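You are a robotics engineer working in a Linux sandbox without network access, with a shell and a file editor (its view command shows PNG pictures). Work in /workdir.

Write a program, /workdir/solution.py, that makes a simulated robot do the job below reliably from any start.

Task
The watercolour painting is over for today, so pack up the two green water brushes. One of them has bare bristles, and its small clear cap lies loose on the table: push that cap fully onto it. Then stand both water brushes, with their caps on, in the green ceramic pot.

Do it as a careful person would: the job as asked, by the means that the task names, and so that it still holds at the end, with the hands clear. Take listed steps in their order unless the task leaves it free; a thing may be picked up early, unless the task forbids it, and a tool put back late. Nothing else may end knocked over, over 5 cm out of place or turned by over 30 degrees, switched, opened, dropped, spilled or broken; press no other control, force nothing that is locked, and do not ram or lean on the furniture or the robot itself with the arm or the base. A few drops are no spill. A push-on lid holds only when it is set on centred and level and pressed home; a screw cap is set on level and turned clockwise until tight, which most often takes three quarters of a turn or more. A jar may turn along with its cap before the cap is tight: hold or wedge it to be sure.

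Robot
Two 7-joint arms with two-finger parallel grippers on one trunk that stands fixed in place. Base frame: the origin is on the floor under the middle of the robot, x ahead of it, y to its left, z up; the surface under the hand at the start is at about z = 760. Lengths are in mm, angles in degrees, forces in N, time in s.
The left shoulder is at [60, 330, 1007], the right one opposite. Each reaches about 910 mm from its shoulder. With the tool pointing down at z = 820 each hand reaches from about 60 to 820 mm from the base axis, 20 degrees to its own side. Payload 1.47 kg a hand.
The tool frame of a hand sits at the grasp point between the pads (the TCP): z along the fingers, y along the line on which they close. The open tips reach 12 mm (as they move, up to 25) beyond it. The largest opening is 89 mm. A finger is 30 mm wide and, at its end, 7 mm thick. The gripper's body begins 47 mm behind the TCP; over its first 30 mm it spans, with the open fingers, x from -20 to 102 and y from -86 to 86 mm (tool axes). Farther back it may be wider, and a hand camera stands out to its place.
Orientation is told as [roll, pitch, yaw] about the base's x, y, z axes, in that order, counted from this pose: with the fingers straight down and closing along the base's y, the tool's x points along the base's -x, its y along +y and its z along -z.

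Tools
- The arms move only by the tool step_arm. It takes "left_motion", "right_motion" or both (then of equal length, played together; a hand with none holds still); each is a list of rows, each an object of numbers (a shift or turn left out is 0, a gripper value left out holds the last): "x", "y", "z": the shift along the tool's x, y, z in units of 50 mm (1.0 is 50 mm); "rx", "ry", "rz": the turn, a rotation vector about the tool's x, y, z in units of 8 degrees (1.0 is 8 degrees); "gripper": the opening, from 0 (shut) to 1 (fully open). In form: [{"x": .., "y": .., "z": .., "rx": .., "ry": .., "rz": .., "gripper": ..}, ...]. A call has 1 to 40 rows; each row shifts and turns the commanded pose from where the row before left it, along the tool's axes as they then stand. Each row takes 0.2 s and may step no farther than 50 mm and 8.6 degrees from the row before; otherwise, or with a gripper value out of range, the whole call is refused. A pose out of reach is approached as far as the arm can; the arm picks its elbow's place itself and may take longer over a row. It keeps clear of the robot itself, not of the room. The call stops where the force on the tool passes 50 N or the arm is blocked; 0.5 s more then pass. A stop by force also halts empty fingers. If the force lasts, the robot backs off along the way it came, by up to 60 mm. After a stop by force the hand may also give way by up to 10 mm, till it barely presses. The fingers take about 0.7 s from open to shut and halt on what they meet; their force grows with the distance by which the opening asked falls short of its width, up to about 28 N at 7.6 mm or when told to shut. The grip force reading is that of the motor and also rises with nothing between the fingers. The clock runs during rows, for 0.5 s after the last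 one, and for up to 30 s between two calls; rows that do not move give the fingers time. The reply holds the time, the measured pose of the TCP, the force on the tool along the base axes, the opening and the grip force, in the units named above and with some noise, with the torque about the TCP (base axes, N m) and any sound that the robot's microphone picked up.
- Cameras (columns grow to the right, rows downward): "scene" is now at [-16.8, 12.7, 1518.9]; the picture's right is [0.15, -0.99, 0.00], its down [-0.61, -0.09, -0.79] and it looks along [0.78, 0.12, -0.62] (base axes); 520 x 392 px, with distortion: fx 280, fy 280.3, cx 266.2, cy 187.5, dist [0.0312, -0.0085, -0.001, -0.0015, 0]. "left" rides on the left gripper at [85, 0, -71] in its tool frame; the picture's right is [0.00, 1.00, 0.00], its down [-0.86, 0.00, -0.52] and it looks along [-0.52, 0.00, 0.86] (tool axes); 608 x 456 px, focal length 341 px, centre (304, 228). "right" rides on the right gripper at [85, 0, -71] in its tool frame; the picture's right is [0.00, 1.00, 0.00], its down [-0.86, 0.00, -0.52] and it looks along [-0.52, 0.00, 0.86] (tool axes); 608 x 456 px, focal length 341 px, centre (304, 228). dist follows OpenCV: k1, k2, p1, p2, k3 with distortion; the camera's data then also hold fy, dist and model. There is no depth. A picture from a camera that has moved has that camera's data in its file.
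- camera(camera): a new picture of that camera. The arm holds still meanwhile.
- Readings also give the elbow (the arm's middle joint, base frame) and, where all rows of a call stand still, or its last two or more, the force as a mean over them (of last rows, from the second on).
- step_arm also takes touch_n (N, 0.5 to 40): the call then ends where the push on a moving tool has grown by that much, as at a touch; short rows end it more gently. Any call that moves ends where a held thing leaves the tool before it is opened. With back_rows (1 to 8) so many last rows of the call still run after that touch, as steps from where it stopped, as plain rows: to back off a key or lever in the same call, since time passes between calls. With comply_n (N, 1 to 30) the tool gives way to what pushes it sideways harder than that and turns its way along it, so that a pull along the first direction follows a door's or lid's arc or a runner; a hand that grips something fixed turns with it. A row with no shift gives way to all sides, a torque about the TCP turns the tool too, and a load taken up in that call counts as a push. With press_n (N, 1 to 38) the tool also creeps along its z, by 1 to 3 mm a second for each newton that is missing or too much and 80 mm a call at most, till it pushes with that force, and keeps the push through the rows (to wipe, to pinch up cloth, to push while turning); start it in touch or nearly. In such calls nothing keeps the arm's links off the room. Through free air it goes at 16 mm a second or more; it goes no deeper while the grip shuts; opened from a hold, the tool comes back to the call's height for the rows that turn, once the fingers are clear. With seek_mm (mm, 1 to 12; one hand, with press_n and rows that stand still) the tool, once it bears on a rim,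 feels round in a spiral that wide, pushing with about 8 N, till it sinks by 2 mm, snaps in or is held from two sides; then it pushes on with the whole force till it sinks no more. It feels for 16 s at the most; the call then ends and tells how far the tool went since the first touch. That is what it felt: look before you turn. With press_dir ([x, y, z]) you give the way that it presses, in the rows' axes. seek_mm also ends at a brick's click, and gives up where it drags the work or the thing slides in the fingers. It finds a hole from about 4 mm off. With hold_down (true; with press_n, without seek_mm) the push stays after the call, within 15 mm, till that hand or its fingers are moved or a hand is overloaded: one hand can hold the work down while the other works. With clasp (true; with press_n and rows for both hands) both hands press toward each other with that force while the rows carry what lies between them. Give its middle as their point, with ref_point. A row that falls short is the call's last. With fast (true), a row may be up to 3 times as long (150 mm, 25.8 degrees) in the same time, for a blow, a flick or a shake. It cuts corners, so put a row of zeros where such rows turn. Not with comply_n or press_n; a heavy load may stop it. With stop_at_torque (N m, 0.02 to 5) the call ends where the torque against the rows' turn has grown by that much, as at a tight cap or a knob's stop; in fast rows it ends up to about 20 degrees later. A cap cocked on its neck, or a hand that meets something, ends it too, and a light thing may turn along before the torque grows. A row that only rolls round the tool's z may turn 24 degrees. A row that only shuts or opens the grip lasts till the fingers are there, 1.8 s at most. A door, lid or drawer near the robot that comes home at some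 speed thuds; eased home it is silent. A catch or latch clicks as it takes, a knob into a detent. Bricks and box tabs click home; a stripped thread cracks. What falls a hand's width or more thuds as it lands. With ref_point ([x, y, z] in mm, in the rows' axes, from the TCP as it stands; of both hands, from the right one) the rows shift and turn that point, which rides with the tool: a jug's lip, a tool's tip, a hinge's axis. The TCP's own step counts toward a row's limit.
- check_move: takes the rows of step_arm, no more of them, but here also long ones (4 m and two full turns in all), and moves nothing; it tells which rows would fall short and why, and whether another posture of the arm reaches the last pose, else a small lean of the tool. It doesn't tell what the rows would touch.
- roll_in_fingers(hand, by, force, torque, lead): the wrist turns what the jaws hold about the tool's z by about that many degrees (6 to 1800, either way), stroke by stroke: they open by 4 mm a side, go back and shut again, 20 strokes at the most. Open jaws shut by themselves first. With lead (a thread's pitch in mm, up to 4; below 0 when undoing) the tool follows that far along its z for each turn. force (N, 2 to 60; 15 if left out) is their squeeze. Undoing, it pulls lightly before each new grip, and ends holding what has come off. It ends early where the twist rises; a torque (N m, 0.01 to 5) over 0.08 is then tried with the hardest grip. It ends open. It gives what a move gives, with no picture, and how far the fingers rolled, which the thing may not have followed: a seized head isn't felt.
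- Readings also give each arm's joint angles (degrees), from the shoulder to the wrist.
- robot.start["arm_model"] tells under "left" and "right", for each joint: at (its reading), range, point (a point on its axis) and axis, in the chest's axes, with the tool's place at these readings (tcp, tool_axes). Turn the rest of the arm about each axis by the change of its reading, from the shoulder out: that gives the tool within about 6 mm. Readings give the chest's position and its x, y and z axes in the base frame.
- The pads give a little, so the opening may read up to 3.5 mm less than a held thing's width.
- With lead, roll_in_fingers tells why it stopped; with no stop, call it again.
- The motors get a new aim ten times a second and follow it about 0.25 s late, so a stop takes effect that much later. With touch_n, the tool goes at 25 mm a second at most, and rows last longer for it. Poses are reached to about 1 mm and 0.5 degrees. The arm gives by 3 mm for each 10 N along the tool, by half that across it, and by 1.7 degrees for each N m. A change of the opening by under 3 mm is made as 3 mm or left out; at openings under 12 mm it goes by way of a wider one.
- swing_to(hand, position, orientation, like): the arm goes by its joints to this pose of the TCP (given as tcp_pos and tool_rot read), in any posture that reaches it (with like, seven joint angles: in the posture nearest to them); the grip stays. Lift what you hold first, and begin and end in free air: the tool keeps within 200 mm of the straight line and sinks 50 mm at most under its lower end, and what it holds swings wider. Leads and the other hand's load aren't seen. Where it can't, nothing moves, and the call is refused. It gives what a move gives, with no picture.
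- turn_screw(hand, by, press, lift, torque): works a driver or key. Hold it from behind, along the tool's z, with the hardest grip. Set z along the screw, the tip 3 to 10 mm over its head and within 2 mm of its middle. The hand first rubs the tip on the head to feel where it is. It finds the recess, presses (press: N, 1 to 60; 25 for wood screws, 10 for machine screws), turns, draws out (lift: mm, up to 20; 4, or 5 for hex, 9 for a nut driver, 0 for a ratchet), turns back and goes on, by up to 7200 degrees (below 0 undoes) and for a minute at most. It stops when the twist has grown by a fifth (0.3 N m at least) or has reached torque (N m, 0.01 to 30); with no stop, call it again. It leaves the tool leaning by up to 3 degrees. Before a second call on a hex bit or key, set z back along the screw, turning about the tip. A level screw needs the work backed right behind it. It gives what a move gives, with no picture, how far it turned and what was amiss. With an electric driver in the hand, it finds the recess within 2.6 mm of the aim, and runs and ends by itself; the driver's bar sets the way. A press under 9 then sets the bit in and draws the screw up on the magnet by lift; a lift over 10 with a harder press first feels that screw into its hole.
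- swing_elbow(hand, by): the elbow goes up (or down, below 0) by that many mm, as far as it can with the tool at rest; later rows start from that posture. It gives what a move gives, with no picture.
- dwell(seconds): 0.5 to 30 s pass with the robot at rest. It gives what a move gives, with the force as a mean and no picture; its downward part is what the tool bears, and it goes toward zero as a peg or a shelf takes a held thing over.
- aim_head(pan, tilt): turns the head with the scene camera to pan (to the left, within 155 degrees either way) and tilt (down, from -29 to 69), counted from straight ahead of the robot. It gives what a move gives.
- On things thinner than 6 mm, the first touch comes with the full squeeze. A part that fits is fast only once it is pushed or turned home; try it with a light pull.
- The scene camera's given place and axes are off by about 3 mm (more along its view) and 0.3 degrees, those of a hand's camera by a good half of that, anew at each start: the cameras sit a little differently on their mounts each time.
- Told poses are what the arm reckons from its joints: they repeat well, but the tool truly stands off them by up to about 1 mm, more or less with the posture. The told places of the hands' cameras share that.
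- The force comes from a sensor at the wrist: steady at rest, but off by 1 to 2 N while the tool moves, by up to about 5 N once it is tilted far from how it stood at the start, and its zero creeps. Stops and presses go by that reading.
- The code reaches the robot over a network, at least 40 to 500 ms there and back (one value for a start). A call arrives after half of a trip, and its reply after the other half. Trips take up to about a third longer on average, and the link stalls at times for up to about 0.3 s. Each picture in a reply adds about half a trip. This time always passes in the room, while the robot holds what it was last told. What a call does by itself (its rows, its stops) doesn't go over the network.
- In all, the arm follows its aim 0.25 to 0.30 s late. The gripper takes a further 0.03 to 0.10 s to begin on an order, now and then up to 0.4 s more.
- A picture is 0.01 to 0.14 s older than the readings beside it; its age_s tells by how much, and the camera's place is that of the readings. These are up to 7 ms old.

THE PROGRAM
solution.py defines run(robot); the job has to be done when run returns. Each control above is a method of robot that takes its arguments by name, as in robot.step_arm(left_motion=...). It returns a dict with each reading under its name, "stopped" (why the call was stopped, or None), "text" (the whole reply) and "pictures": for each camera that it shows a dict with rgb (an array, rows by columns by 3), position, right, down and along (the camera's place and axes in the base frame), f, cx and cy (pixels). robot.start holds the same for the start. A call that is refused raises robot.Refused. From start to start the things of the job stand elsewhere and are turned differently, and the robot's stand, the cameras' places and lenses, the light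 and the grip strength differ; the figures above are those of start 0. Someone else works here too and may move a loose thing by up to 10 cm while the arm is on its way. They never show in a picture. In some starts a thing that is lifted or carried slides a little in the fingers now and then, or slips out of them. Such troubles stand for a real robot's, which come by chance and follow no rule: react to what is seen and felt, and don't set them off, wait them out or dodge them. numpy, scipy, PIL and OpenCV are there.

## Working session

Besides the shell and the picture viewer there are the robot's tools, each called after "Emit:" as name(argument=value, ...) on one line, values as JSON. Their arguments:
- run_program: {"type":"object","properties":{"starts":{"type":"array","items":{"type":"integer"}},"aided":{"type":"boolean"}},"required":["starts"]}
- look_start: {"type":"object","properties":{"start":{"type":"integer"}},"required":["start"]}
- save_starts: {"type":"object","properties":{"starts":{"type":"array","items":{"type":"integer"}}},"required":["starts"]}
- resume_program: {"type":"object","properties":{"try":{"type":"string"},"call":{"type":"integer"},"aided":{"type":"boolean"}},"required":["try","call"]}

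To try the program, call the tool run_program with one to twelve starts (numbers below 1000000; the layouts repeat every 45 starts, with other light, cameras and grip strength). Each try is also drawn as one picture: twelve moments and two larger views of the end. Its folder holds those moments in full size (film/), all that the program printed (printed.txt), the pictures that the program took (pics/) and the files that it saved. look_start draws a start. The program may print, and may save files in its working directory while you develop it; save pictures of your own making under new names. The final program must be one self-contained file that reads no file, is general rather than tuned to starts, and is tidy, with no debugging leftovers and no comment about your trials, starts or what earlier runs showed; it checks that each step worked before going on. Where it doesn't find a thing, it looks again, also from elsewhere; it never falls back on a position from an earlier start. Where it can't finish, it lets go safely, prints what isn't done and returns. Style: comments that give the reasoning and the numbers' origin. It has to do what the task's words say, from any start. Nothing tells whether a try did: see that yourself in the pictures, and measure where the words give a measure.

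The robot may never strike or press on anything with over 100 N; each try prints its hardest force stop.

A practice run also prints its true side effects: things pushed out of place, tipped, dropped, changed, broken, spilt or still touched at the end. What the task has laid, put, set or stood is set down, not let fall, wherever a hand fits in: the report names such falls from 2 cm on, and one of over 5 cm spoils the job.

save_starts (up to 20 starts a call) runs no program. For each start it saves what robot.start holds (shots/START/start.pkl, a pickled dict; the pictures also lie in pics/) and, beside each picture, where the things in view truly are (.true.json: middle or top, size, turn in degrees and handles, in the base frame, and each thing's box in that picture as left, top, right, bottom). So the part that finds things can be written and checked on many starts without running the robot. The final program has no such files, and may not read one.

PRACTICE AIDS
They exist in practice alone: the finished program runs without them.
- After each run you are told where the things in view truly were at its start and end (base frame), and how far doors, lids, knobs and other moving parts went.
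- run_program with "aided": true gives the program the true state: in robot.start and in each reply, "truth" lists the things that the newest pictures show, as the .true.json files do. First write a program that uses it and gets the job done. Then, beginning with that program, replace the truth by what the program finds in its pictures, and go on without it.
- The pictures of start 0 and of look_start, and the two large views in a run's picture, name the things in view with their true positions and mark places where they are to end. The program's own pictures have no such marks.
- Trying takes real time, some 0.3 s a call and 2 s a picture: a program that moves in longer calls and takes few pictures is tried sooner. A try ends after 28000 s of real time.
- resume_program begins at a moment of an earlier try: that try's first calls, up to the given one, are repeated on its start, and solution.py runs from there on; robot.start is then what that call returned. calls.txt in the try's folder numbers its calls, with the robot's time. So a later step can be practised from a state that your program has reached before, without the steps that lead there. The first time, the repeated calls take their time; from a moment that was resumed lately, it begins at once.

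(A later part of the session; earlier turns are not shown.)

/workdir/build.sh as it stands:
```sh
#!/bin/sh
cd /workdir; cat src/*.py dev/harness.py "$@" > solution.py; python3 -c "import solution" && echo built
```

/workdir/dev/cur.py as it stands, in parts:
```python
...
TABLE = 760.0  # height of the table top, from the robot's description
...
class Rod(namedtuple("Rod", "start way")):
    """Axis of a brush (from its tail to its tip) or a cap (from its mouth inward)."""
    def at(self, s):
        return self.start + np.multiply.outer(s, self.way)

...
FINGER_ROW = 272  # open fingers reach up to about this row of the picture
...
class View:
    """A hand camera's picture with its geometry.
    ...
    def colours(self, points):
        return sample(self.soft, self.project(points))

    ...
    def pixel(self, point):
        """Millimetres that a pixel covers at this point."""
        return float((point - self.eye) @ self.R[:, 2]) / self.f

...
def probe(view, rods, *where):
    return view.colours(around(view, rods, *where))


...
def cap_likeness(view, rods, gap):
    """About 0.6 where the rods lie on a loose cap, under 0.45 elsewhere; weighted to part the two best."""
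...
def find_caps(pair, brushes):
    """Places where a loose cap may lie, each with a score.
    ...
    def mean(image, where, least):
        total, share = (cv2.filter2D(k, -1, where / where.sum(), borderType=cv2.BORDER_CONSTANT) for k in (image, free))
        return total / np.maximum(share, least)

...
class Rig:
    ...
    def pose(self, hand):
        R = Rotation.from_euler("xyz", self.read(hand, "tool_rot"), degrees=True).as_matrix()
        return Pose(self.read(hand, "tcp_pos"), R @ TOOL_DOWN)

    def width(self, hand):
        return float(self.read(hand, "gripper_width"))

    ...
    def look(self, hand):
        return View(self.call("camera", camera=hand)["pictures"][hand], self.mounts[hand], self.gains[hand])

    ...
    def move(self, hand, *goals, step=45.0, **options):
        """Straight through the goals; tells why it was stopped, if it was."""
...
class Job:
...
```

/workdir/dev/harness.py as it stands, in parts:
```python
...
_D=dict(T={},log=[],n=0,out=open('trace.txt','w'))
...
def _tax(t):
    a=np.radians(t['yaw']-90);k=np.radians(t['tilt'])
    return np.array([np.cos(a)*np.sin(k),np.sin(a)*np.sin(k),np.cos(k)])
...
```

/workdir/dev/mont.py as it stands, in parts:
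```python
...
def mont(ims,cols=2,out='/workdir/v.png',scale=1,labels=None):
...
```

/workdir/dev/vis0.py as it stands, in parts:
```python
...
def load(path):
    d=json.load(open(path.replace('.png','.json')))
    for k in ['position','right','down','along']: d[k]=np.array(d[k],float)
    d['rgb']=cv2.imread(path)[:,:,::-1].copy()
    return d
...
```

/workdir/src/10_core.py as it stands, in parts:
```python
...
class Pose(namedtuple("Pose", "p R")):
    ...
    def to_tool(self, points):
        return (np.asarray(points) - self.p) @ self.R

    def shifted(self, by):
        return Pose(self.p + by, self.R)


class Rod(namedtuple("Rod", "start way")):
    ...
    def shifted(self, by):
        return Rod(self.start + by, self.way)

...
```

```bash
cd /workdir; awk -F'[][ ]' '$2>=678 && $2<=745' runs/046_start1369/trace.txt | cut -c1-210 | grep -v park; cat > /tmp/t.py <<'E'
import pickle,sys,numpy as np,cv2
sys.path.insert(0,'dev'); from mont import mont
L=pickle.load(open('runs/046_start1369/log.pkl','rb'))
S=[e for e in L if 678<=e['n']<=745]
for e in S:
    print(e['n'],e['tag'],e['hand'],[(t['name'][:22],np.round(t['centre']).tolist(),round(t.get('tilt',0))) for t in e['truth'] if t['name'].startswith('painting water') and 'centre' in t])
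S=S[:12]
mont([np.ascontiguousarray(e['pic']['rgb'][:,:,::-1]) for e in S],4,scale=0.62,labels=[f"{e['n']} {e['tag']}" for e in S])
E
python3 /tmp/t.py
```

```text
[678 1449] regrip right left 128 w 12.3
[680 1452] plan_standing left n9 foot [  2.  -6. -93.] way [ 0.05 -0.2   0.98] z[-0.26 -0.95 -0.18] wait [407.  52. 825.] cpu 15.8
[681 1473] way left [501. 179. 882.] [501. 179. 917.] [454. 115. 906.] [407.  52. 895.] [407.  52. 825.] cpu 0.2
[685 1499] watch left [ 119.   33. 1034.]
[686 1499] check_hold left capped brush c[56.7 -0.1 16.7] w[-1.   -0.02 -0.03] 12.3 true[55.7  0.2 16.6][-0.88 -0.42  0.23] [0.61]
[689 1514] feel_down left early -5.4
[689 1514] put_in left 
[697 1532] look_into_pot 380 [347.15 249.93 860.  ] []
[701 1540] look_into_pot 340 [347.13 249.09 860.  ] []
[705 1547] inspect 380 0.0 [351. 229. 760.] ['capped brush [778.5 258.7 764.4] [-0.98 -0.19  0.05]', 'capped brush [247.9 110.2 764.4] [0.76 0.65 0.05]']
[709 1556] inspect [306. 160. 768.] ['capped brush [778.5 258.7 764.4] [-0.98 -0.19  0.05]', 'capped brush [248.2 109.9 764.4] [0.76 0.65 0.05]']
[709 1556] plan_grasp left capped brush cost 1.4 proper True [127.8   1.6  24.3] z[-0.05  0.24 -0.97]
[712 1564] sight left capped brush [778.2 258.7 764.4] [-0.98 -0.18  0.05] [0.65]
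[715 1569] sight left capped brush [778.1 258.8 764.4] [-0.98 -0.19  0.05] [0.66]
[718 1575] feel_down left early 1.7
[722 1579] check_hold left capped brush c[54.5  0.1 23.2] w[-1.    0.01 -0.04] 13.2 true[54.  -0.4 23.7][-1.    0.   -0.05] [0.72, 0.67]
[722 1579] plan_standing left n9 foot [  2.  -6. -93.] way [ 0.05 -0.2   0.98] z[-0.27 -0.94 -0.22] wait [411.  50. 828.] cpu 18.6
[722 1579] way left [653. 230. 836.] [653. 230. 906.] [532. 140. 867.] [411.  50. 828.] [411.  50. 828.] cpu 0.4
[726 1622] watch left [ 119.   31. 1032.]
[727 1622] check_hold left capped brush c[56.6 -0.1 22.2] w[-1.    0.   -0.05] 13.2 true[55.8 -0.5 22.4][-1.    0.01 -0.04] [0.61]
[730 1638] feel_down left early -0.7
[730 1638] put_in left 
[738 1655] look_into_pot 380 [347.21 249.65 860.  ] ['capped brush [346.6 244.9 770. ] [ 0.09 -0.26  0.96]']
[738 1655] plan_grasp left capped brush cost 4.7 proper False [51.9 -0.3 22.9] z[-0.08  0.09 -0.99]
[741 1667] sight left capped brush [247.3 109.7 764.4] [0.77 0.64 0.05] [0.78]
[745 1673] sight left capped brush [247.4 109.6 764.4] [0.77 0.64 0.05] [0.77]
684 watch right [('painting water brush', [385.0, 104.0, 810.0], 89), ('painting water brush c', [400.0, 46.0, 811.0], 89)]
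686 check_hold left [('painting water brush', [385.0, 104.0, 810.0], 89), ('painting water brush c', [400.0, 46.0, 811.0], 89)]
695 pair_over left [('painting water brush', [304.0, 159.0, 768.0], 87), ('painting water brush c', [350.0, 197.0, 772.0], 87)]
697 pair_over left [('painting water brush', [304.0, 159.0, 768.0], 87), ('painting water brush c', [350.0, 197.0, 772.0], 87)]
699 pair_over left [('painting water brush', [304.0, 159.0, 768.0], 87), ('painting water brush c', [350.0, 197.0, 772.0], 87)]
701 pair_over left [('painting water brush', [304.0, 159.0, 768.0], 87), ('painting water brush c', [350.0, 197.0, 772.0], 87)]
703 pair_over left [('painting water brush', [304.0, 159.0, 768.0], 87), ('painting water brush c', [350.0, 197.0, 772.0], 87)]
705 pair_over left [('painting water brush', [304.0, 159.0, 768.0], 87), ('painting water brush c', [350.0, 197.0, 772.0], 87)]
707 pair_over left [('painting water brush', [304.0, 159.0, 768.0], 87), ('painting water brush c', [350.0, 197.0, 772.0], 87)]
709 pair_over left [('painting water brush', [304.0, 159.0, 768.0], 87), ('painting water brush c', [350.0, 197.0, 772.0], 87)]
712 sight left [('painting water brush', [304.0, 159.0, 768.0], 87)]
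715 sight left [('painting water brush', [304.0, 159.0, 768.0], 87), ('painting water brush c', [350.0, 197.0, 772.0], 87)]
722 check_hold left [('painting water brush', [304.0, 159.0, 768.0], 87)]
725 watch right [('painting water brush', [304.0, 159.0, 768.0], 87), ('painting water brush c', [350.0, 197.0, 772.0], 87)]
727 check_hold left [('painting water brush', [304.0, 159.0, 768.0], 87), ('painting water brush c', [350.0, 197.0, 772.0], 87)]
736 pair_over left [('painting water brush', [304.0, 159.0, 768.0], 87), ('painting water brush c', [350.0, 197.0, 772.0], 87)]
738 pair_over left [('painting water brush', [304.0, 159.0, 768.0], 87), ('painting water brush c', [350.0, 197.0, 772.0], 87)]
741 sight left [('painting water brush', [304.0, 159.0, 768.0], 87), ('painting water brush c', [350.0, 197.0, 772.0], 87)]
745 sight left [('painting water brush', [304.0, 159.0, 768.0], 87), ('painting water brush c', [350.0, 197.0, 772.0], 87)]
```

View /workdir/v.png

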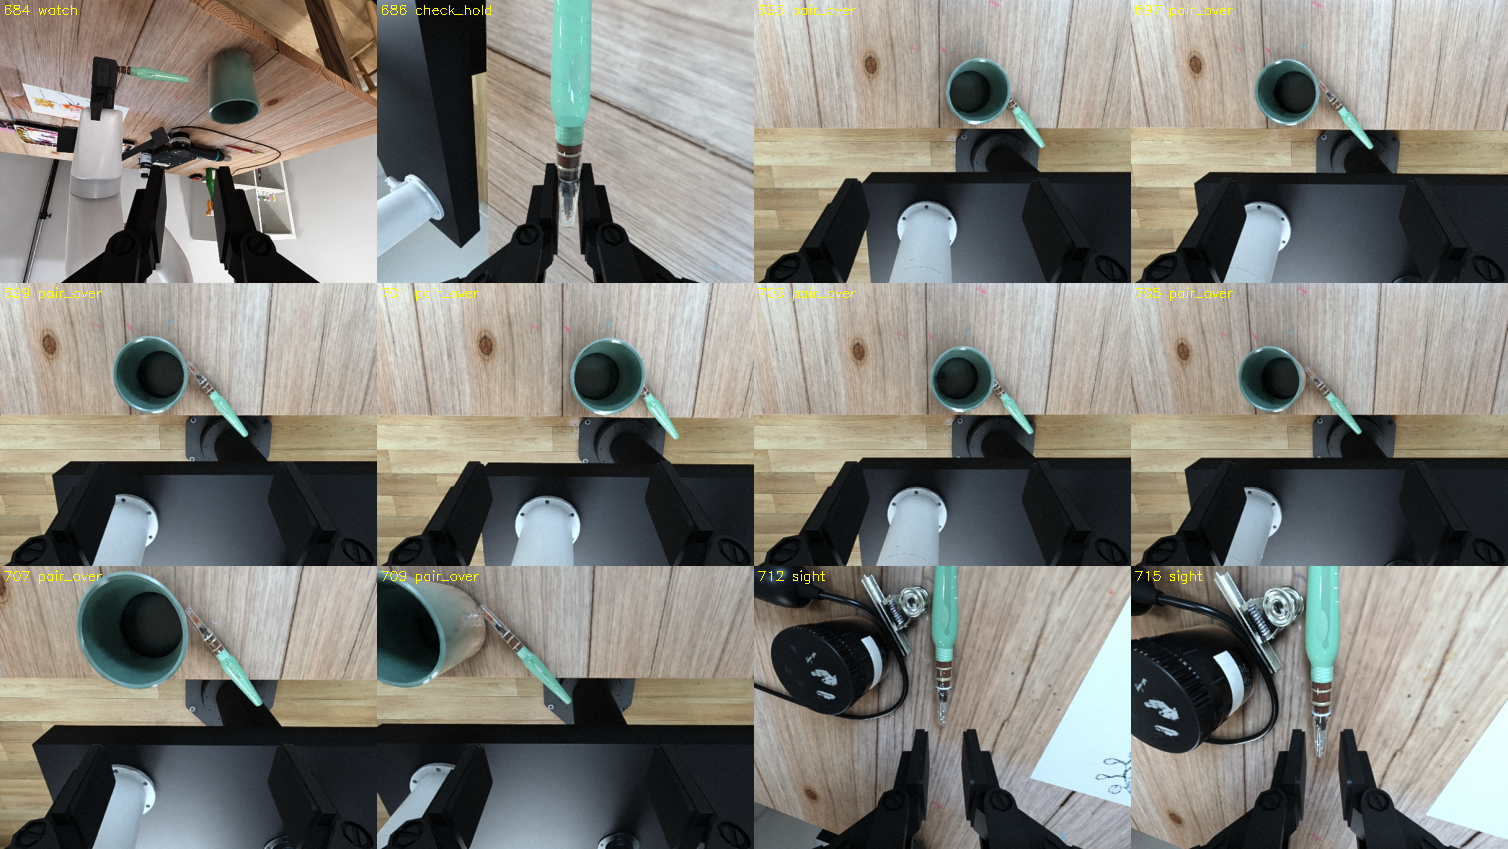

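```bash
cd /workdir; grep -B1 -H " put_in " runs/0[34]*/trace.txt | grep feel_down | sed 's/runs\///; s/\/trace.txt//' | awk '{print $NF, $1}' | sort -n | awk '{a[NR]=$0} END{print NR; for(i=1;i<=12;i++)print a[i]; print "..."; for(i=NR-5;i<=NR;i++)print a[i]}'; awk -F'[][ ]' '$2>=223 && $2<=572' runs/046_start1369/trace.txt | grep -E "caps \[\(|sight left|TROUBLE" | cut -c1-170
```

```text
55
-5.4 046_start1369-[689
-1.7 046_start1377-[165
-1.2 046_start1372-[153
-1.1 036_start211-[558
-1.1 046_start1372-[183
-0.7 046_start1369-[730
-0.6 046_start1364-[160
-0.6 046_start1364-[190
-0.6 046_start1381-[161
-0.4 034_start203-[235
-0.2 046_start1388-[187
-0.1 046_start1381-[191
...
2.3 034_start305-[146
2.3 041_start478-[194
2.4 034_start305-[176
2.5 041_start478-[145
3.3 032_start253-[279
4.3 036_start253-[143
[223 494] TROUBLE the left arm was stopped: stopped in row 5 (left hand): the held thing left the tool; the commanded pose is now the measured one
[237 527] caps [([589.0, 108.0], 0.44), ([611.0, 35.0], 0.34), ([599.0, -62.0], 0.38), ([612.0, -35.0], 0.25)]
[243 541] caps [([540.0, 303.0], 0.77), ([587.0, 394.0], 0.7), ([588.0, 421.0], 0.66), ([648.0, 421.0], 0.37)]
[247 550] caps [([488.0, 287.0], 0.34)]
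[251 558] caps [([582.0, 418.0], 0.66)]
[260 581] caps [([633.0, 12.0], 0.66), ([621.0, 58.0], 0.5)]
[264 590] caps [([493.0, 92.0], 0.41), ([484.0, 148.0], 0.36), ([493.0, 220.0], 0.37), ([494.0, 100.0], 0.43)]
[268 600] caps [([788.0, 204.0], 0.35)]
[276 619] caps [([497.0, -67.0], 0.51), ([484.0, -40.0], 0.36)]
[280 627] caps [([506.0, -281.0], 0.36), ([505.0, -241.0], 0.32), ([505.0, -210.0], 0.29)]
[284 636] caps [([771.0, -271.0], 0.49), ([625.0, -365.0], 0.72), ([772.0, -145.0], 0.36), ([768.0, -48.0], 0.32)]
[289 651] caps [([922.0, -228.0], 0.34), ([876.0, -190.0], 0.49)]
[293 660] caps [([622.0, -369.0], 0.81), ([613.0, -530.0], 0.78), ([646.0, -582.0], 0.38)]
[297 668] caps [([488.0, -432.0], 0.35), ([506.0, -420.0], 0.32), ([506.0, -450.0], 0.3)]
[301 678] caps [([695.0, -533.0], 0.93), ([626.0, -368.0], 0.82), ([658.0, -342.0], 0.96), ([671.0, -542.0], 0.64)]
[309 694] caps [([587.0, 425.0], 0.74), ([588.0, 462.0], 0.69), ([587.0, 407.0], 0.64), ([588.0, 477.0], 0.57)]
[325 724] sight left cap [592.4 448.3 766.5] [-0.17 -0.98 -0.05] [0.52]
[328 729] sight left cap [592.9 456.1 766.5] [-0.15 -0.99 -0.05] [0.42]
[335 741] TROUBLE the fingers did not close on the cap
[346 764] caps [([534.0, 24.0], 0.36), ([539.0, 101.0], 0.38), ([550.0, 63.0], 0.38), ([542.0, -36.0], 0.37)]
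[352 779] caps [([540.0, 303.0], 0.85), ([589.0, 381.0], 0.7), ([593.0, 431.0], 0.64), ([647.0, 348.0], 0.35)]
[356 789] caps [([484.0, 352.0], 0.35), ([481.0, 383.0], 0.37), ([503.0, 492.0], 0.3)]
[360 798] caps [([788.0, 444.0], 0.34), ([585.0, 414.0], 0.61), ([651.0, 550.0], 0.56)]
[364 806] caps [([912.0, 517.0], 0.34)]
[370 822] caps [([632.0, 97.0], 0.37), ([633.0, 69.0], 0.51), ([631.0, 193.0], 0.42), ([633.0, 1.0], 0.42)]
[374 831] caps [([494.0, 63.0], 0.38), ([494.0, 19.0], 0.3), ([494.0, 239.0], 0.28)]
[378 841] caps [([776.0, 119.0], 0.47), ([782.0, 89.0], 0.39), ([788.0, 197.0], 0.35), ([768.0, 219.0], 0.29)]
[386 859] caps [([621.0, -147.0], 0.47), ([613.0, -53.0], 0.55), ([630.0, -196.0], 0.38), ([627.0, -229.0], 0.4)]
[390 868] caps [([488.0, -306.0], 0.41), ([505.0, -91.0], 0.41), ([506.0, -172.0], 0.37), ([490.0, -238.0], 0.39)]
[399 890] caps [([913.0, -259.0], 0.34)]
[403 899] caps [([646.0, -434.0], 0.33), ([647.0, -379.0], 0.33), ([622.0, -530.0], 0.51), ([646.0, -457.0], 0.28)]
[407 908] caps [([485.0, -525.0], 0.37), ([507.0, -484.0], 0.35), ([487.0, -488.0], 0.38), ([490.0, -432.0], 0.32)]
[411 918] caps [([626.0, -369.0], 0.88), ([694.0, -533.0], 0.89), ([660.0, -360.0], 0.75), ([649.0, -531.0], 0.65)]
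[419 933] caps [([594.0, 487.0], 0.68), ([587.0, 457.0], 0.65), ([584.0, 402.0], 0.65), ([588.0, 503.0], 0.6)]
[435 964] sight left cap [600.6 471.4 766.5] [-0.16  0.98 -0.05] [0.41]
[438 969] sight left cap [601.  470.4 766.5] [-0.18  0.98 -0.05] [0.35]
[444 980] TROUBLE a finger met something 6 mm above the table
[455 1003] caps [([539.0, 50.0], 0.39), ([534.0, 15.0], 0.43), ([541.0, -32.0], 0.46), ([547.0, -105.0], 0.38)]
[461 1018] caps [([585.0, 381.0], 0.79), ([541.0, 302.0], 0.81), ([584.0, 389.0], 0.73), ([592.0, 431.0], 0.63)]
[469 1034] caps [([666.0, 510.0], 0.58)]
[473 1043] caps [([897.0, 498.0], 0.38)]
[478 1057] caps [([641.0, 211.0], 0.46), ([634.0, 155.0], 0.42)]
[482 1065] caps [([493.0, 216.0], 0.31)]
[494 1089] caps [([631.0, -291.0], 0.45), ([645.0, -225.0], 0.41), ([622.0, -270.0], 0.4), ([631.0, -195.0], 0.38)]
[498 1098] caps [([505.0, -185.0], 0.44), ([492.0, -157.0], 0.46), ([489.0, -59.0], 0.41), ([505.0, -312.0], 0.37)]
[502 1109] caps [([778.0, -324.0], 0.47), ([781.0, -167.0], 0.5), ([777.0, -242.0], 0.41), ([771.0, -266.0], 0.49)]
[507 1123] caps [([913.0, -243.0], 0.33), ([926.0, -174.0], 0.31), ([927.0, -200.0], 0.3), ([876.0, -190.0], 0.48)]
[511 1132] caps [([618.0, -530.0], 0.68), ([646.0, -478.0], 0.36), ([645.0, -434.0], 0.32), ([646.0, -444.0], 0.31)]
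[519 1149] caps [([626.0, -369.0], 0.85), ([694.0, -533.0], 0.87), ([660.0, -360.0], 0.74), ([703.0, -373.0], 0.82)]
[527 1166] caps [([587.0, 457.0], 0.73), ([589.0, 495.0], 0.67), ([590.0, 425.0], 0.63)]
[531 1175] caps [([454.0, 548.0], 0.38), ([289.0, 611.0], 0.4), ([442.0, 612.0], 0.32), ([439.0, 572.0], 0.3)]
[535 1184] caps [([587.0, 451.0], 0.71), ([588.0, 466.0], 0.65), ([665.0, 503.0], 0.7), ([586.0, 426.0], 0.63)]
[539 1194] caps [([883.0, 558.0], 0.29)]
[543 1204] caps [([541.0, 303.0], 1.34), ([541.0, 296.0], 0.63), ([541.0, 308.0], 0.54)]
[561 1242] sight left cap [543.  321.5 766.5] [-0.17 -0.98 -0.05] [0.39]
[564 1246] sight left cap [543.4 321.2 766.5] [-0.04 -1.   -0.05] [0.4]
```

```bash
cd /workdir; cat > /tmp/t.py <<'E'
import pickle,sys,numpy as np,cv2
sys.path.insert(0,'dev'); from mont import mont
L=pickle.load(open('runs/046_start1369/log.pkl','rb'))
last=None
for e in L:
    if 200<e['n']<600:
        c=[(np.round(t['centre']).tolist(),round(t.get('tilt',0)),round(t['yaw'])) for t in e['truth'] if t['name']=='painting water brush cap']
        if c and c!=last: print(e['n'],e['tag'],c); last=c
S=[e for e in L if e['tag']=='sight' and e['hand']=='left' and 300<e['n']<570]
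mont([np.ascontiguousarray(e['pic']['rgb'][:,:,::-1]) for e in S],3,scale=0.7,labels=[f"{e['n']} {e['tag']}" for e in S])
E
python3 /tmp/t.py
```

```text
201 sight [([539.0, 273.0, 765.0], 93, 180)]
222 check_hold [([540.0, 273.0, 810.0], 93, 176)]
235 pair_over [([540.0, 304.0, 765.0], 93, 176)]
572 check_hold [([542.0, 304.0, 811.0], 93, 177)]
585 pair_over [([541.0, 493.0, 765.0], 93, 162)]
```

View /workdir/v.png

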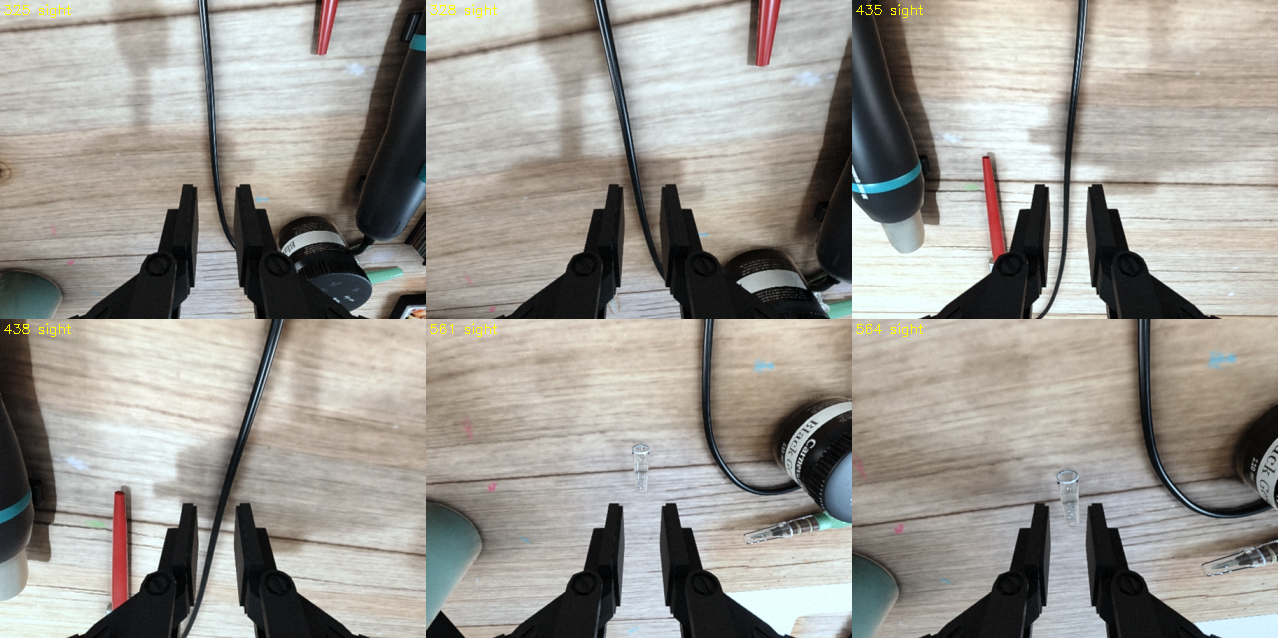

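```bash
cd /workdir; cat src/30_things.py | sed -n 1,347p
```

```text
# ------------------------------------------------------------------- things

# Sizes measured in close pictures. Along a brush, s counts from its tail:
# mint barrel, brown collar with two beige bands, spigot, black nib, bristles.
BRUSH_OUTLINE = np.array([(0, 4.3), (55, 8.2), (72, 9.2), (80, 8.2), (84, 6.5), (115, 6.5), (117, 4.8),
                          (123, 4.8), (124, 3.5), (130, 2.7), (131, 2.0), (141, 2.0), (148, 0.4)]).T
BARREL_END, BANDS, SEAT, BRUSH_LENGTH = 93.0, (99.0, 109.0), 116.0, 148.0
CAP_OUTLINE = np.array([(0, 6.5), (38, 4.5)]).T
CAP_LENGTH, RING_RADIUS = 38.0, 5.8  # a frosted ring lines its mouth
POT_INNER, POT_OUTER, POT_FLOOR, POT_RIM = 37.0, 41.5, TABLE + 7, TABLE + 100


def lying_brush(tail, direction):
    """It rests on its tail and its belly, so the tip points 3 degrees up."""
    return Rod(np.r_[tail[:2], TABLE + 4.4], unit(heading(direction) + 0.052 * Z))


def lying_cap(mouth, direction):
    return Rod(np.r_[mouth[:2], TABLE + 6.5], unit(heading(direction) - 0.052 * Z))


def mint(colours):
    """Green over red: about 50 on a barrel, 25 on the pot, below 0 on wood."""
    red, green, blue = np.moveaxis(colours, -1, 0)
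    return green - red - np.maximum(blue - green, 0)


def around(view, rods, s, aside, toward=0.0):
    """Points at s along each of many rods, aside of its axis and toward the camera."""
    s, aside, toward = (k.reshape(1, -1, 1) for k in np.broadcast_arrays(s, aside, toward))
    start, way = (np.reshape(k, (-1, 1, 3)) for k in rods)
    across = unit(np.cross(way, view.eye - start))
    return start + s * way + aside * across + toward * np.cross(across, way)


def probe(view, rods, *where):
    return view.colours(around(view, rods, *where))


def across_outline(view, rods, outline, s, gap):
    """Colour just inside the outline less colour just outside it, on both sides."""
    sides, radius = np.array([[-1], [1]]), np.interp(s, *outline)
    return probe(view, rods, s, sides * (radius - gap)) - probe(view, rods, s, sides * (radius + gap))


def half_round(view, rods, s, radius, degrees=(-35, -12, 12, 35)):
    """Colours on the near side of the rods, once across at each s."""
    angles = np.radians(degrees)[:, None]
    colours = probe(view, rods, s, radius * np.sin(angles), radius * np.cos(angles))
    return colours.reshape(len(colours), len(angles), -1, 3)


# A likeness scores many rods at once; its gap tells how far from an edge the colours are probed.

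def brush_likeness(view, rods, gap):
    """0.6 to 0.9 where the rods lie on a brush in full view, up to 0.45 on green paint, 0.2 elsewhere."""
    barrel = mint(across_outline(view, rods, BRUSH_OUTLINE, np.arange(4, 92, 5), gap + 0.6))
    head = across_outline(view, rods, BRUSH_OUTLINE, np.r_[95:115:3, 119, 121, 126, 128, 135, 139], gap)
    ends = mint(half_round(view, rods, BARREL_END + np.outer([-1, 1], [gap, 2.5, 4.5]).ravel(), 6.5)).mean(1)
    tail = mint(probe(view, rods, [1 + gap, -1 - gap], 0))
    band = half_round(view, rods, np.add.outer([0, -3.2, 3.2], BANDS).ravel(), 6.5).mean((1, 3))
    return (0.27 * np.tanh(barrel / 40).mean(1)
            + 0.20 * np.tanh(np.linalg.norm(head, axis=-1) / 90).mean(1)
            + 0.25 * np.tanh((ends[:, :3] - ends[:, 3:]) / 50).mean(1)
            + 0.08 * np.tanh((tail[:, 0] - tail[:, 1]) / 50)
            + 0.20 * np.tanh((band[:, :2] - np.maximum(band[:, 2:4], band[:, 4:])) / 50).mean(1))


def ring_likeness(view, rods, gap):
    """Near 1 where a thin pale line runs all round the mouths of the rods."""
    angles = np.radians(np.arange(7.5, 360, 15))
    points = around(view, rods, 0.0, RING_RADIUS * np.sin(angles), RING_RADIUS * np.cos(angles))
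    lines = view.lines(max(0.8, 0.6 / view.pixel(points[0, 0])))
    return np.tanh(sample(lines, view.project(points)) / 8).mean(1)


def mouth_likeness(view, rods, gap):
    """0.4 to 0.95 where the rods lie on the ring of a cap right before the camera.

    By how the light falls, the ring is paler, darker or only bluer than what lies
    behind it; but it is of one colour, and unlike its two sides in the same way.
    """
    angles = np.radians(np.arange(5, 360, 10))
    pixels = view.project(around(view, rods, 0.0, RING_RADIUS * np.sin(angles), RING_RADIUS * np.cos(angles)))
    along = np.roll(pixels, 1, 1) - np.roll(pixels, -1, 1)
    outward = unit(along[..., ::-1] * [1, -1] + 1e-9) * 1.15 / view.pixel(np.reshape(rods.start, (-1, 3))[0])
    pale_and_blue = np.array([[1 / 3, 1 / 3, 1 / 3], [-1.2, 0, 1.2]]).T
    ring, *sides = (sample(view.soft, pixels + k * outward) @ pale_and_blue for k in (0, 1, -1))
    ridge = np.sqrt(np.maximum((ring - sides).prod(0).sum(-1), 0))
    edges = np.linalg.norm(ring - sides, axis=-1).min(0)
    uneven = np.abs(ring - np.median(ring, 1, keepdims=True)).sum(-1)
    # A ring seen edge-on would fit any thin line.
    roundness = np.abs((unit(view.eye - rods.start) * rods.way).sum(-1))
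    return ((0.7 * np.tanh(ridge / 25) + 0.3 * np.tanh(edges / 25) - 0.25 * np.tanh(uneven / 60)).mean(1)
            - 3 * np.maximum(0, 0.3 - roundness))


def cap_likeness(view, rods, gap):
    """About 0.6 where the rods lie on a loose cap, under 0.45 elsewhere; weighted to part the two best."""
    lines = view.lines(max(0.8, 0.6 / view.pixel(np.reshape(rods.start, (-1, 3))[0])))

    def line(*where):
        return sample(lines, view.project(around(view, rods, *where)))

    angles = np.radians(np.arange(-82.5, 90, 15))
    aside, toward = RING_RADIUS * np.sin(angles), RING_RADIUS * np.cos(angles)
    s, sides = np.arange(5, 37, 2.5), np.array([[-1], [1]])
    wall = np.interp(s, *CAP_OUTLINE) - 0.55
    walls = np.tanh(-line(s, sides * wall) / 4).mean(1)
    step = probe(view, rods, s, sides * (wall - gap)) - probe(view, rods, s, sides * (wall + gap + 1))
    tip = s > 21
    glints = line(s[tip], wall[tip] * np.linspace(-0.6, 0.6, 5)[:, None], 0.6 * wall[tip]).reshape(len(step), 5, -1)
    return (0.22 * np.tanh(line(0, aside, toward) / 8).mean(1)  # the pale ring
            + 0.05 * np.tanh(np.abs(line(0, aside, -toward)) / 8).mean(1)  # its underside
            + 0.07 * walls + 0.23 * np.abs(walls)  # mostly darker than the table, on dark wood paler
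            + 0.12 * np.tanh(-step[..., 0] / 12).mean(1)  # less red than the table
            + 0.06 * np.tanh((step[..., 2] - step[..., 0]) / 8).mean(1)  # and greyer
            + 0.08 * np.tanh(glints.max(1) / 8).mean(1)
            + 0.08 * np.tanh(-line(2.7, [-6, 6]) / 8).mean(1)  # dark notches behind the ring
            - 0.09 * np.tanh(np.abs(line([[-7], [-10], [45], [48]], [-4, 0, 4])) / 6).mean(1))  # nothing past its ends


def fit_rod(likeness, views, guess, pivot, shifts=(), swings=(), first=1500, trust=0.0):
    """The rod near the guess that looks most like the thing in these pictures, and its score.

    The rod's point at s = pivot may move by about each of the shifts, and its direction
    may change by about each of the swings. Going all that way costs as much as the trust.
    """
    basis = np.array([np.r_[k, 0, 0, 0] for k in shifts] + [np.r_[0, 0, 0, k] for k in swings])
    gaps = [max(0.7, 1.3 * view.pixel(guess.at(pivot))) for view in views]

    def rods(trials):
        change = trials @ basis
        way = unit(guess.way + change[..., 3:])
        return Rod(guess.at(pivot) + change[..., :3] - pivot * way, way)

    def score(trials):
        seen = np.mean([likeness(view, rods(trials), gap) for view, gap in zip(views, gaps)], 0)
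        return seen - trust * (trials ** 2).sum(1)

    best, value = best_fit(score, np.ones(len(basis)), first)
    return rods(best), value


def fit_lying(likeness, views, guess, pivot, shift, swing):
    side = np.cross(Z, guess.way)
    return fit_rod(likeness, views, guess, pivot, (shift * X, shift * Y), (swing * side,))


def mint_bars(view):
    """Middle and direction of each mint blob of a barrel's size.

    A barrel has 1.6 times as much green as red, the pot 1.25 and the table 0.9.
    The higher limit parts a barrel from the pot; the lower finds it in glare.
    """
    red, green, blue = np.moveaxis(view.soft + 8, -1, 0)
    for ratio in (1.2, 1.38, 1.05):
        mask = (green > ratio * red) & (green > 0.97 * blue) & (green < 1.4 * blue) & (green > 45)
        mask = cv2.morphologyEx(mask.astype(np.uint8), cv2.MORPH_CLOSE, np.ones((3, 3)))
        _, labels, stats, _ = cv2.connectedComponentsWithStats(mask)
        for label in np.flatnonzero(stats[1:, cv2.CC_STAT_AREA] > 200) + 1:
            points = view.onto_level(np.argwhere(labels == label)[:, ::-1], TABLE + 8)
            middle = points.mean(0)
            _, spread, directions = np.linalg.svd(points - middle, full_matrices=False)
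            length, width = spread[:2] * np.sqrt(12 / len(points))  # of a bar with this spread
            if 55 < length < 115 and 8 < width < 30:
                yield middle, directions[0]


def find_brushes(view, known):
    """Brushes that lie on the table, each with its score: mint blobs, or rods known from before, that fit the model."""
    centroid = 51  # of the barrel, from its tail
    found = []
    for middle, way in [*mint_bars(view), *((rod.at(centroid), rod.way) for rod in known)]:
        if view.shows(middle, view.rgb.shape[0]) and all(rod.distance(middle, BARREL_END) > 8 for rod, _ in found):
            guesses = [lying_brush(middle - centroid * end, bearing(end)) for end in (way, -way)]
            rod, score = max((fit_lying(brush_likeness, [view], guess, centroid, 12, 0.1) for guess in guesses),
                             key=lambda fit: fit[1])
            if score > 0.53:
                found.append((rod, score))
    return found


def fit_cap(pair, middle, way):
    """The cap that fits best near this middle, and its score: lying either way round, or on either end."""
    half = CAP_LENGTH / 2
    lying = [fit_lying(cap_likeness, pair, lying_cap(middle - half * end, bearing(end)), half, 7, 0.2)
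             for end in (way, -way)]
    # On end, only its ring shows; but then all of it, and to both cameras at just that height.
    on_end = [fit_rod(ring_likeness, pair, Rod(np.r_[middle[:2], z], end), 0, (22 * X, 22 * Y), first=5000)
              for z, end in ((TABLE + 1, Z), (TABLE + CAP_LENGTH, -Z))]
    return max(lying + [fit for fit in on_end if fit[1] > 0.9], key=lambda fit: fit[1])


SURE_CAP = 1.0  # a cap mostly scores 1.05 to 1.45; drawings and the edges of boards reach 0.98


def find_caps(pair, brushes):
    """Places where a loose cap may lie, each with a score.

    Clear plastic shows too little in one picture to be told from paint and drawings. So the
    places to try are cap-sized patches where two pictures disagree, with quiet table round them.
    """
    grid = table_grid(*pair)
    free = np.all([view.shows(grid) for view in pair] + [rod.distance(grid + 6 * Z, 155) > 13 for rod in brushes], 0)
    differ, solid, free = (cv2.resize((k * free).astype(np.float32), None, fx=0.5, fy=0.5, interpolation=cv2.INTER_AREA)
                           for k in (*mismatch(*pair, grid), 1))
    grid = grid[::2, ::2]
    offsets = grid[:35, :35] - grid[17, 17]

    def mean(image, where, least):
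        total, share = (cv2.filter2D(k, -1, where / where.sum(), borderType=cv2.BORDER_CONSTANT) for k in (image, free))
        return total / np.maximum(share, least)

    ways, scores = heading(np.arange(0, 180, 15.0)), []
    for way in ways:
        along, across = np.abs(offsets @ way), np.abs(offsets @ np.cross(Z, way))
        body, margin, border = ((along < a) & (across < b) for a, b in ((20, 7), (25, 11), (32, 17)))
        scores.append(mean(differ - 2 * solid, body, 0.75) - 1.5 * mean(differ, border & ~margin, 0.5))
    best, found = np.max(scores, 0), []
    for _ in range(4):
        row, column = np.unravel_index(np.argmax(best), best.shape)
        if best[row, column] < 0.15:
            break
        rod, likeness = fit_cap(pair, grid[row, column], ways[np.argmax(scores, 0)[row, column]])
        if all(brush.distance(rod.at(CAP_LENGTH / 2), 155) > 8 for brush in brushes):
            found.append((rod, float(best[row, column]) + likeness))
        cv2.circle(best, (int(column), int(row)), 12, 0, -1)
    return found


RINGED = 0.95  # in close pictures a capped brush gives 1.25 or more, a bare one 0.7 or less


def seat_paleness(view, rod):
    """How pale a brush is where a cap's ring would sit: 0 like the brown of its collar, 1 like its beige bands."""
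    s = np.arange(95, 118.6, 0.5)
    # The darkest of the probes across, so that glints and the background don't count.
    blue = half_round(view, rod, s, 6.3, (-25, -12, 0, 12, 25))[0, ..., 2].min(0)
    brown, beige = blue[s < 113].min(), blue[s < 112].max()
    return (blue[s > 114].max() - brown) / max(beige - brown, 10)


def pot_likeness(view, centres, gap):
    """Mean over the rim: a green ring, paler than the inside and unlike what lies beyond."""
    round_ = heading(np.arange(0, 360, 10.0))
    middle = (POT_INNER + POT_OUTER) / 2
    inner, rim, outer = (view.colours(centres[:, None] + r * round_)
                         for r in (POT_INNER - gap - 1, middle, POT_OUTER + gap + 1))
    greenish = np.clip(mint(rim) / (rim[..., 1] + 10) / 0.12, -1, 1)
    paler = np.tanh((rim - inner).mean(-1) / 25)
    unlike = np.tanh(np.linalg.norm(rim - outer, axis=-1) / 50)
    return (np.minimum(greenish, paler) * 0.7 + np.minimum(greenish, unlike) * 0.3).mean(1)


def find_pot(view, near=None):
    """Middle of the pot's rim and its score, from the whole picture or within 130 mm of a point."""
    if near is None:
        pixels = np.mgrid[10:view.rgb.shape[1]:3, 10:view.rgb.shape[0]:3].reshape(2, -1).T
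        centres = view.onto_level(pixels, POT_RIM)
    else:
        centres = near + np.mgrid[-130:131:3, -130:131:3, 0:1].reshape(3, -1).T
    # Only places with green on most of the rim need the full test.
    rim = view.colours(centres[:, None] + 39 * heading(np.arange(0, 360, 45.0)))
    centres = centres[np.argsort(-np.clip(mint(rim), 0, 10).sum(1))[:2500]]
    gap = view.pixel(centres[0])
    rough = centres[np.argmax(pot_likeness(view, centres, gap))]
    shift, score = best_fit(lambda t: pot_likeness(view, rough + t @ [X, Y], gap), [4, 4], 200)
    return rough + shift @ [X, Y], score


def shows_pot(view, place):
    """Whether the pot is still there. Only an offset across the line of sight is told well by one picture."""
    pot, score = find_pot(view, place)
    return score > 0.45 and np.linalg.norm(np.cross(pot - place, unit(place - view.eye))) < 7


def find_standing(pair, pot):
    """Brushes that stand in the pot on their tails, from two pictures taken above it."""
    def rods(trials):
        """From where they stand on the floor and where they cross the plane of the rim."""
        foot = np.r_[pot[:2], POT_FLOOR + 3] + trials[..., :2] @ [X, Y]
        return Rod(foot, unit(pot + trials[..., 2:] @ [X, Y] - foot))

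    def score(trials):
        in_wall = np.linalg.norm(trials.reshape(-1, 2, 2), axis=-1).max(1) > POT_INNER - 2
        return np.mean([brush_likeness(view, rods(trials), 1.3 * view.pixel(pot)) for view in pair], 0) - in_wall

    found = []
    while len(found) < 2:
        best, value = best_fit(score, [POT_INNER - 2] * 4, 16000)
        if value < 0.23:  # an empty pot scores about 0.14, a half hidden brush over 0.3
            break
        found.append(rods(best))
        pair = [view.without(found[-1], BRUSH_OUTLINE) for view in pair]
    return found


@dataclass(frozen=True, eq=False)
class Kind:
    """What the job needs to know of a cap, a bare brush or a capped one."""
    name: str
    outline: np.ndarray
    lying: object  # its rod when it lies on the table
    likeness: object
    least: float  # the likeness from which a close picture is taken to show it
    holds: tuple  # places s for the middle of the pads; the first is the one to work with
    facing: int  # 1 if the hand's camera is then on the side of growing s
    lean: float  # degrees that the working grip may lean along the thing
    roll: float  # and round it

    @property
    def length(self):
        return self.outline[0, -1]

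    def radius(self, s):
        """The greatest under pads that are centred at s."""
        return np.interp(s + np.linspace(-15, 15, 7), *self.outline).max()


# The cap is held with its mouth flush with the pads' edge, so that its widest part bears
# and the pads keep off the brush's collar. The bare brush is held on its belly, where the push
# wedges it tighter. A capped brush is held by its cap, the only part that stays above
# the pot's rim. Each time the camera is on the side where the work is.
CAP = Kind("cap", CAP_OUTLINE, lying_cap, cap_likeness, 0.33, (15.5, 10, 6, 2, 19, 24, 29), -1, 0, 0)
BARE = Kind("bare brush", BRUSH_OUTLINE, lying_brush, brush_likeness, 0.48, (66, 52, 38, 24, 12, 100), 1, 8, 7)
CAPPED = Kind("capped brush", np.c_[BRUSH_OUTLINE[:, :5], CAP_OUTLINE + [[SEAT], [0]]],
              lying_brush, brush_likeness, 0.48, (128, 142, 114, 100, 66, 52, 38, 24, 12), -1, 16, 14)


@dataclass(eq=False)
class Thing:
    kind: Kind
    rod: Rod  # in the base frame; in the tool's while it is held
    seen_closely: bool = False
    paleness: float = RINGED  # of a brush's seat

    def middle(self):
        return self.rod.at(self.kind.length / 2)

    def surface(self):
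        s = np.arange(0, self.kind.length + 1, 3.0)
        frame = axes(self.rod.way, np.cross(self.rod.way, [1, 2, 3]))
        ring = heading(np.arange(0, 360, 45.0))[:, :2] @ frame[:, 1:].T
        return (self.rod.at(s)[:, None] + np.interp(s, *self.kind.outline)[:, None, None] * ring).reshape(-1, 3)
```

```bash
cd /workdir; cat src/*.py > dev/cur.py; cat > dev/capstats.py <<'E'
import pickle,sys,glob,numpy as np
sys.path.insert(0,'dev')
from cur import *
import cur
from multiprocessing import Pool
def job(f):
    L=pickle.load(open(f,'rb')); out=[]
    k=0
    while k<len(L)-1:
        a,b=L[k],L[k+1]
        if a['tag']=='pair_over' and b['tag']=='pair_over' and a['stack'][1]=='inspect':
            k+=2
            if a['pic']['position'][2]>TABLE+335 or not any(n=='bare brush' for n,_ in a['lying']): continue
            pair=[View(e['pic'],e['mounts'][e['hand']],e['gains'][e['hand']]) for e in (a,b)]
            T=[t for e in (a,b) for t in e['truth'] or [] if t['name']=='painting water brush cap']
            found=find_caps(pair,[Rod(*r) for n,r in a['lying'] if n!='cap'])
            mid=np.mean([v.eye for v in pair],0)
            for rod,s in found:
                real=bool(T) and np.linalg.norm((rod.at(19)-T[0]['centre'])[:2])<8
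                lk=float(np.mean([cap_likeness(v,rod,max(.7,1.3*v.pixel(rod.at(19)))) for v in pair]))
                red=np.mean([np.median(v.colours(rod.at(np.arange(4,36,2.))) [:,0])/np.median(v.soft[:FINGER_ROW,:,0]) for v in pair])
                dark=np.mean([np.percentile(probe(v,rod,np.arange(4,36,2.),np.arange(-5,5.1,1)[:,None])[0,:,0],20)/np.median(v.soft[:FINGER_ROW,:,0]) for v in pair])
                out.append((f,b['n'],real,s,lk,rod.at(19),rod.way,rod.at(19)-mid,red,dark))
            if T and not any(o[2] and o[1]==b['n'] for o in out): out.append((f,b['n'],True,-1,0,np.array(T[0]['centre']),X,np.array(T[0]['centre'])-mid,0,0))
        else: k+=1
    return out
if __name__=='__main__':
    F=[f for f in sorted(glob.glob('runs/0[34]*/log.pkl')) if int(f[5:8])>=32]
    F=[f for f in F if any(e['truth'] for e in pickle.load(open(f,'rb'))[:3])]
    print(len(F))
    with Pool(2) as p: R=sum(p.map(job,F,1),[])
    pickle.dump(R,open('dev/capstats.pkl','wb')); print(len(R))
E
time python3 dev/capstats.py
```

```text
30
691
real	2m47.271s
user	4m31.028s
sys	0m3.512s
```

```bash
cd /workdir; cat > /tmp/t.py <<'E'
import pickle,numpy as np
np.set_printoptions(suppress=True,precision=2,linewidth=170)
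R=pickle.load(open('dev/capstats.pkl','rb'))
real=sorted([r for r in R if r[2]],key=lambda r:r[3]); false=sorted([r for r in R if not r[2]],key=lambda r:-r[3])
print(len(real),len(false))
seen=set()
for r in real:
    if (r[0],r[1]) in seen: continue
    if any(q[0]==r[0] and q[1]==r[1] and q[3]>r[3] for q in real): continue
    if r[3]<1.12 and (r[3]>0 or (abs(r[7][0])<75 and abs(r[7][1])<150)): print(r[0][5:-8],r[1],round(r[3],2),round(r[4],2),r[5][:2].round(),r[6][:2].round(1),r[7][:2].round(),round(r[8],2),round(r[9],2))
print('real red/dark min',min(r[8] for r in real if r[3]>0.7),min(r[9] for r in real if r[3]>0.7))
print('false')
for r in false[:45]: print(r[0][5:-8],r[1],round(r[3],2),round(r[4],2),r[5][:2].round(),r[7][:2].round(),round(r[8],2),round(r[9],2))
E
python3 /tmp/t.py
```

```text
171 520
046_start1369 243 0.77 0.44 [540. 303.] [-0.1 -1. ] [ -3. -98.] 0.86 0.84
046_start1369 461 0.81 0.44 [541. 302.] [-0.1 -1. ] [ -1. -98.] 0.87 0.84
046_start1369 352 0.85 0.45 [540. 303.] [-0.1 -1. ] [ -2. -98.] 0.84 0.83
046_start1369 57 1.04 0.6 [598. 149.] [-1. -0.] [-1. -2.] 0.9 0.78
034_start203 57 1.09 0.52 [686.  60.] [-1.  0.] [-0. -0.] 0.85 0.78
033_start210 57 1.1 0.53 [566. 210.] [-1.  0.] [1. 2.] 0.89 0.8
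046_start1357 111 1.1 0.67 [688. 118.] [-0.7 -0.7] [1. 0.] 0.88 0.84
044_start684 57 1.11 0.6 [665. 121.] [-1. -0.] [-1.  0.] 0.99 0.87
046_start1391 58 1.12 0.58 [568. 181.] [-1. -0.] [1. 1.] 0.83 0.77
real red/dark min 0.7782295 0.71052325
false
036_start211 239 0.98 0.49 [ 624. -418.] [ 3. -1.] 1.24 1.02
046_start1369 134 0.97 0.48 [ 621. -366.] [  79. -104.] 1.24 1.09
046_start1369 301 0.96 0.61 [ 658. -342.] [-25. 133.] 0.84 0.73
036_start211 281 0.94 0.47 [ 625. -419.] [ 2. -2.] 1.23 1.07
046_start1369 301 0.93 0.48 [ 695. -533.] [ 12. -58.] 1.29 1.06
036_start253 54 0.92 0.41 [637. 415.] [-29.  -7.] 0.56 0.36
032_start253 54 0.91 0.4 [639. 405.] [-26. -18.] 0.81 0.41
036_start211 198 0.9 0.45 [ 624. -419.] [ 2. -3.] 1.28 1.13
046_start1369 411 0.89 0.46 [ 694. -533.] [ 12. -58.] 1.29 1.09
046_start1369 411 0.88 0.4 [ 626. -369.] [-57. 107.] 1.2 1.02
034_start310 388 0.87 0.46 [ 625. -418.] [ 4. -1.] 1.37 1.07
046_start1369 519 0.87 0.47 [ 694. -533.] [ 11. -58.] 1.29 1.09
036_start211 133 0.86 0.48 [ 624. -417.] [ -7. -96.] 1.27 1.12
046_start1369 593 0.86 0.4 [590. 417.] [ 46. -47.] 0.5 0.37
046_start1369 519 0.85 0.41 [ 626. -369.] [-57. 107.] 1.19 1.03
034_start310 343 0.85 0.45 [ 624. -417.] [37. 11.] 1.37 1.1
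034_start310 430 0.85 0.46 [ 625. -418.] [ 4. -0.] 1.37 1.07
036_start211 95 0.84 0.41 [662. -62.] [  1. 108.] 1.26 1.11
032_start253 104 0.84 0.39 [632. 387.] [-34. -37.] 0.63 0.31
046_start1369 519 0.82 0.45 [ 703. -373.] [ 20. 102.] 1.21 1.08
046_start1369 301 0.82 0.4 [ 626. -368.] [-57. 107.] 1.2 1.02
046_start1369 293 0.81 0.39 [ 622. -369.] [ 79. 105.] 1.16 1.08
036_start211 95 0.81 0.28 [707. -29.] [ 45. 142.] 1.3 1.29
036_start211 281 0.81 0.33 [ 703. -423.] [80. -6.] 1.23 1.08
036_start211 198 0.81 0.45 [ 624. -419.] [ 2. -3.] 1.28 1.12
046_start1369 593 0.8 0.4 [584. 389.] [ 40. -75.] 0.39 0.31
034_start203 113 0.79 0.45 [ 622. -464.] [  82. -112.] 1.15 1.04
034_start310 279 0.79 0.43 [ 616. -580.] [-15. -53.] 1.33 1.09
036_start211 95 0.79 0.37 [603. -51.] [-59. 120.] 1.26 1.02
046_start1369 461 0.79 0.4 [585. 381.] [ 42. -20.] 0.45 0.33
034_start310 279 0.79 0.43 [ 625. -419.] [ -7. 107.] 1.33 1.11
036_start211 239 0.78 0.34 [ 658. -410.] [37.  7.] 0.95 0.89
032_start253 104 0.78 0.44 [632. 438.] [-34.  15.] 0.68 0.34
046_start1369 293 0.78 0.41 [ 613. -530.] [ 70. -56.] 1.19 1.03
036_start211 133 0.78 0.47 [ 701. -421.] [  70. -100.] 1.28 1.12
036_start211 239 0.76 0.34 [ 680. -421.] [59. -3.] 1.24 1.01
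046_start1369 411 0.75 0.35 [ 660. -360.] [-23. 115.] 0.87 0.83
032_start253 104 0.75 0.42 [631. 412.] [-34. -11.] 0.66 0.37
034_start310 430 0.74 0.43 [ 617. -578.] [  -5. -160.] 1.38 1.23
046_start1381 32 0.74 0.43 [576. -69.] [-79. 117.] 0.74 0.63
046_start1369 309 0.74 0.42 [587. 425.] [ 90. -73.] 0.64 0.3
046_start1369 519 0.74 0.36 [ 660. -360.] [-23. 115.] 0.87 0.84
036_start211 32 0.74 0.28 [706. -30.] [ 53. 152.] 1.29 1.27
036_start211 281 0.74 0.33 [ 703. -423.] [80. -6.] 1.23 1.08
036_start211 239 0.73 0.37 [ 697. -412.] [75.  5.] 0.99 0.91
```

```bash
cd /workdir; awk '$2>1494 && $2<1522' runs/046_start1369/calls.txt; cat > dev/p1369.py <<'E'

def _main(robot):
    j=Job(robot); _D['job']=j; rig=_D['rig']=j.rig; h='left'
    def rep(tag):
        for c in ('left','scene'):
            r=robot.camera(camera=c); t=[t for t in r['truth'] if t['name']=='painting water brush']
            p=rig.pose(h)
            if t: print(tag,c,p.p,rig.width(h),t[0]['centre'],t[0]['tilt'],'in tool',p.to_tool(t[0]['centre']),_tax(t[0])@p.R)
    rep('down')
    rig.move(h,rig.pose(h).shifted(110*Z),step=20); rep('up'); rig.look(h)
_D['main']=_main
E
./build.sh dev/p1369.py
```

```text
906 1498.9 s step_arm
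907 1499.4 s camera
908 1503.0 s step_arm
909 1511.5 s step_arm
910 1514.5 s step_arm
911 1515.8 s step_arm
912 1519.0 s step_arm
913 1519.6 s check_move
built
```

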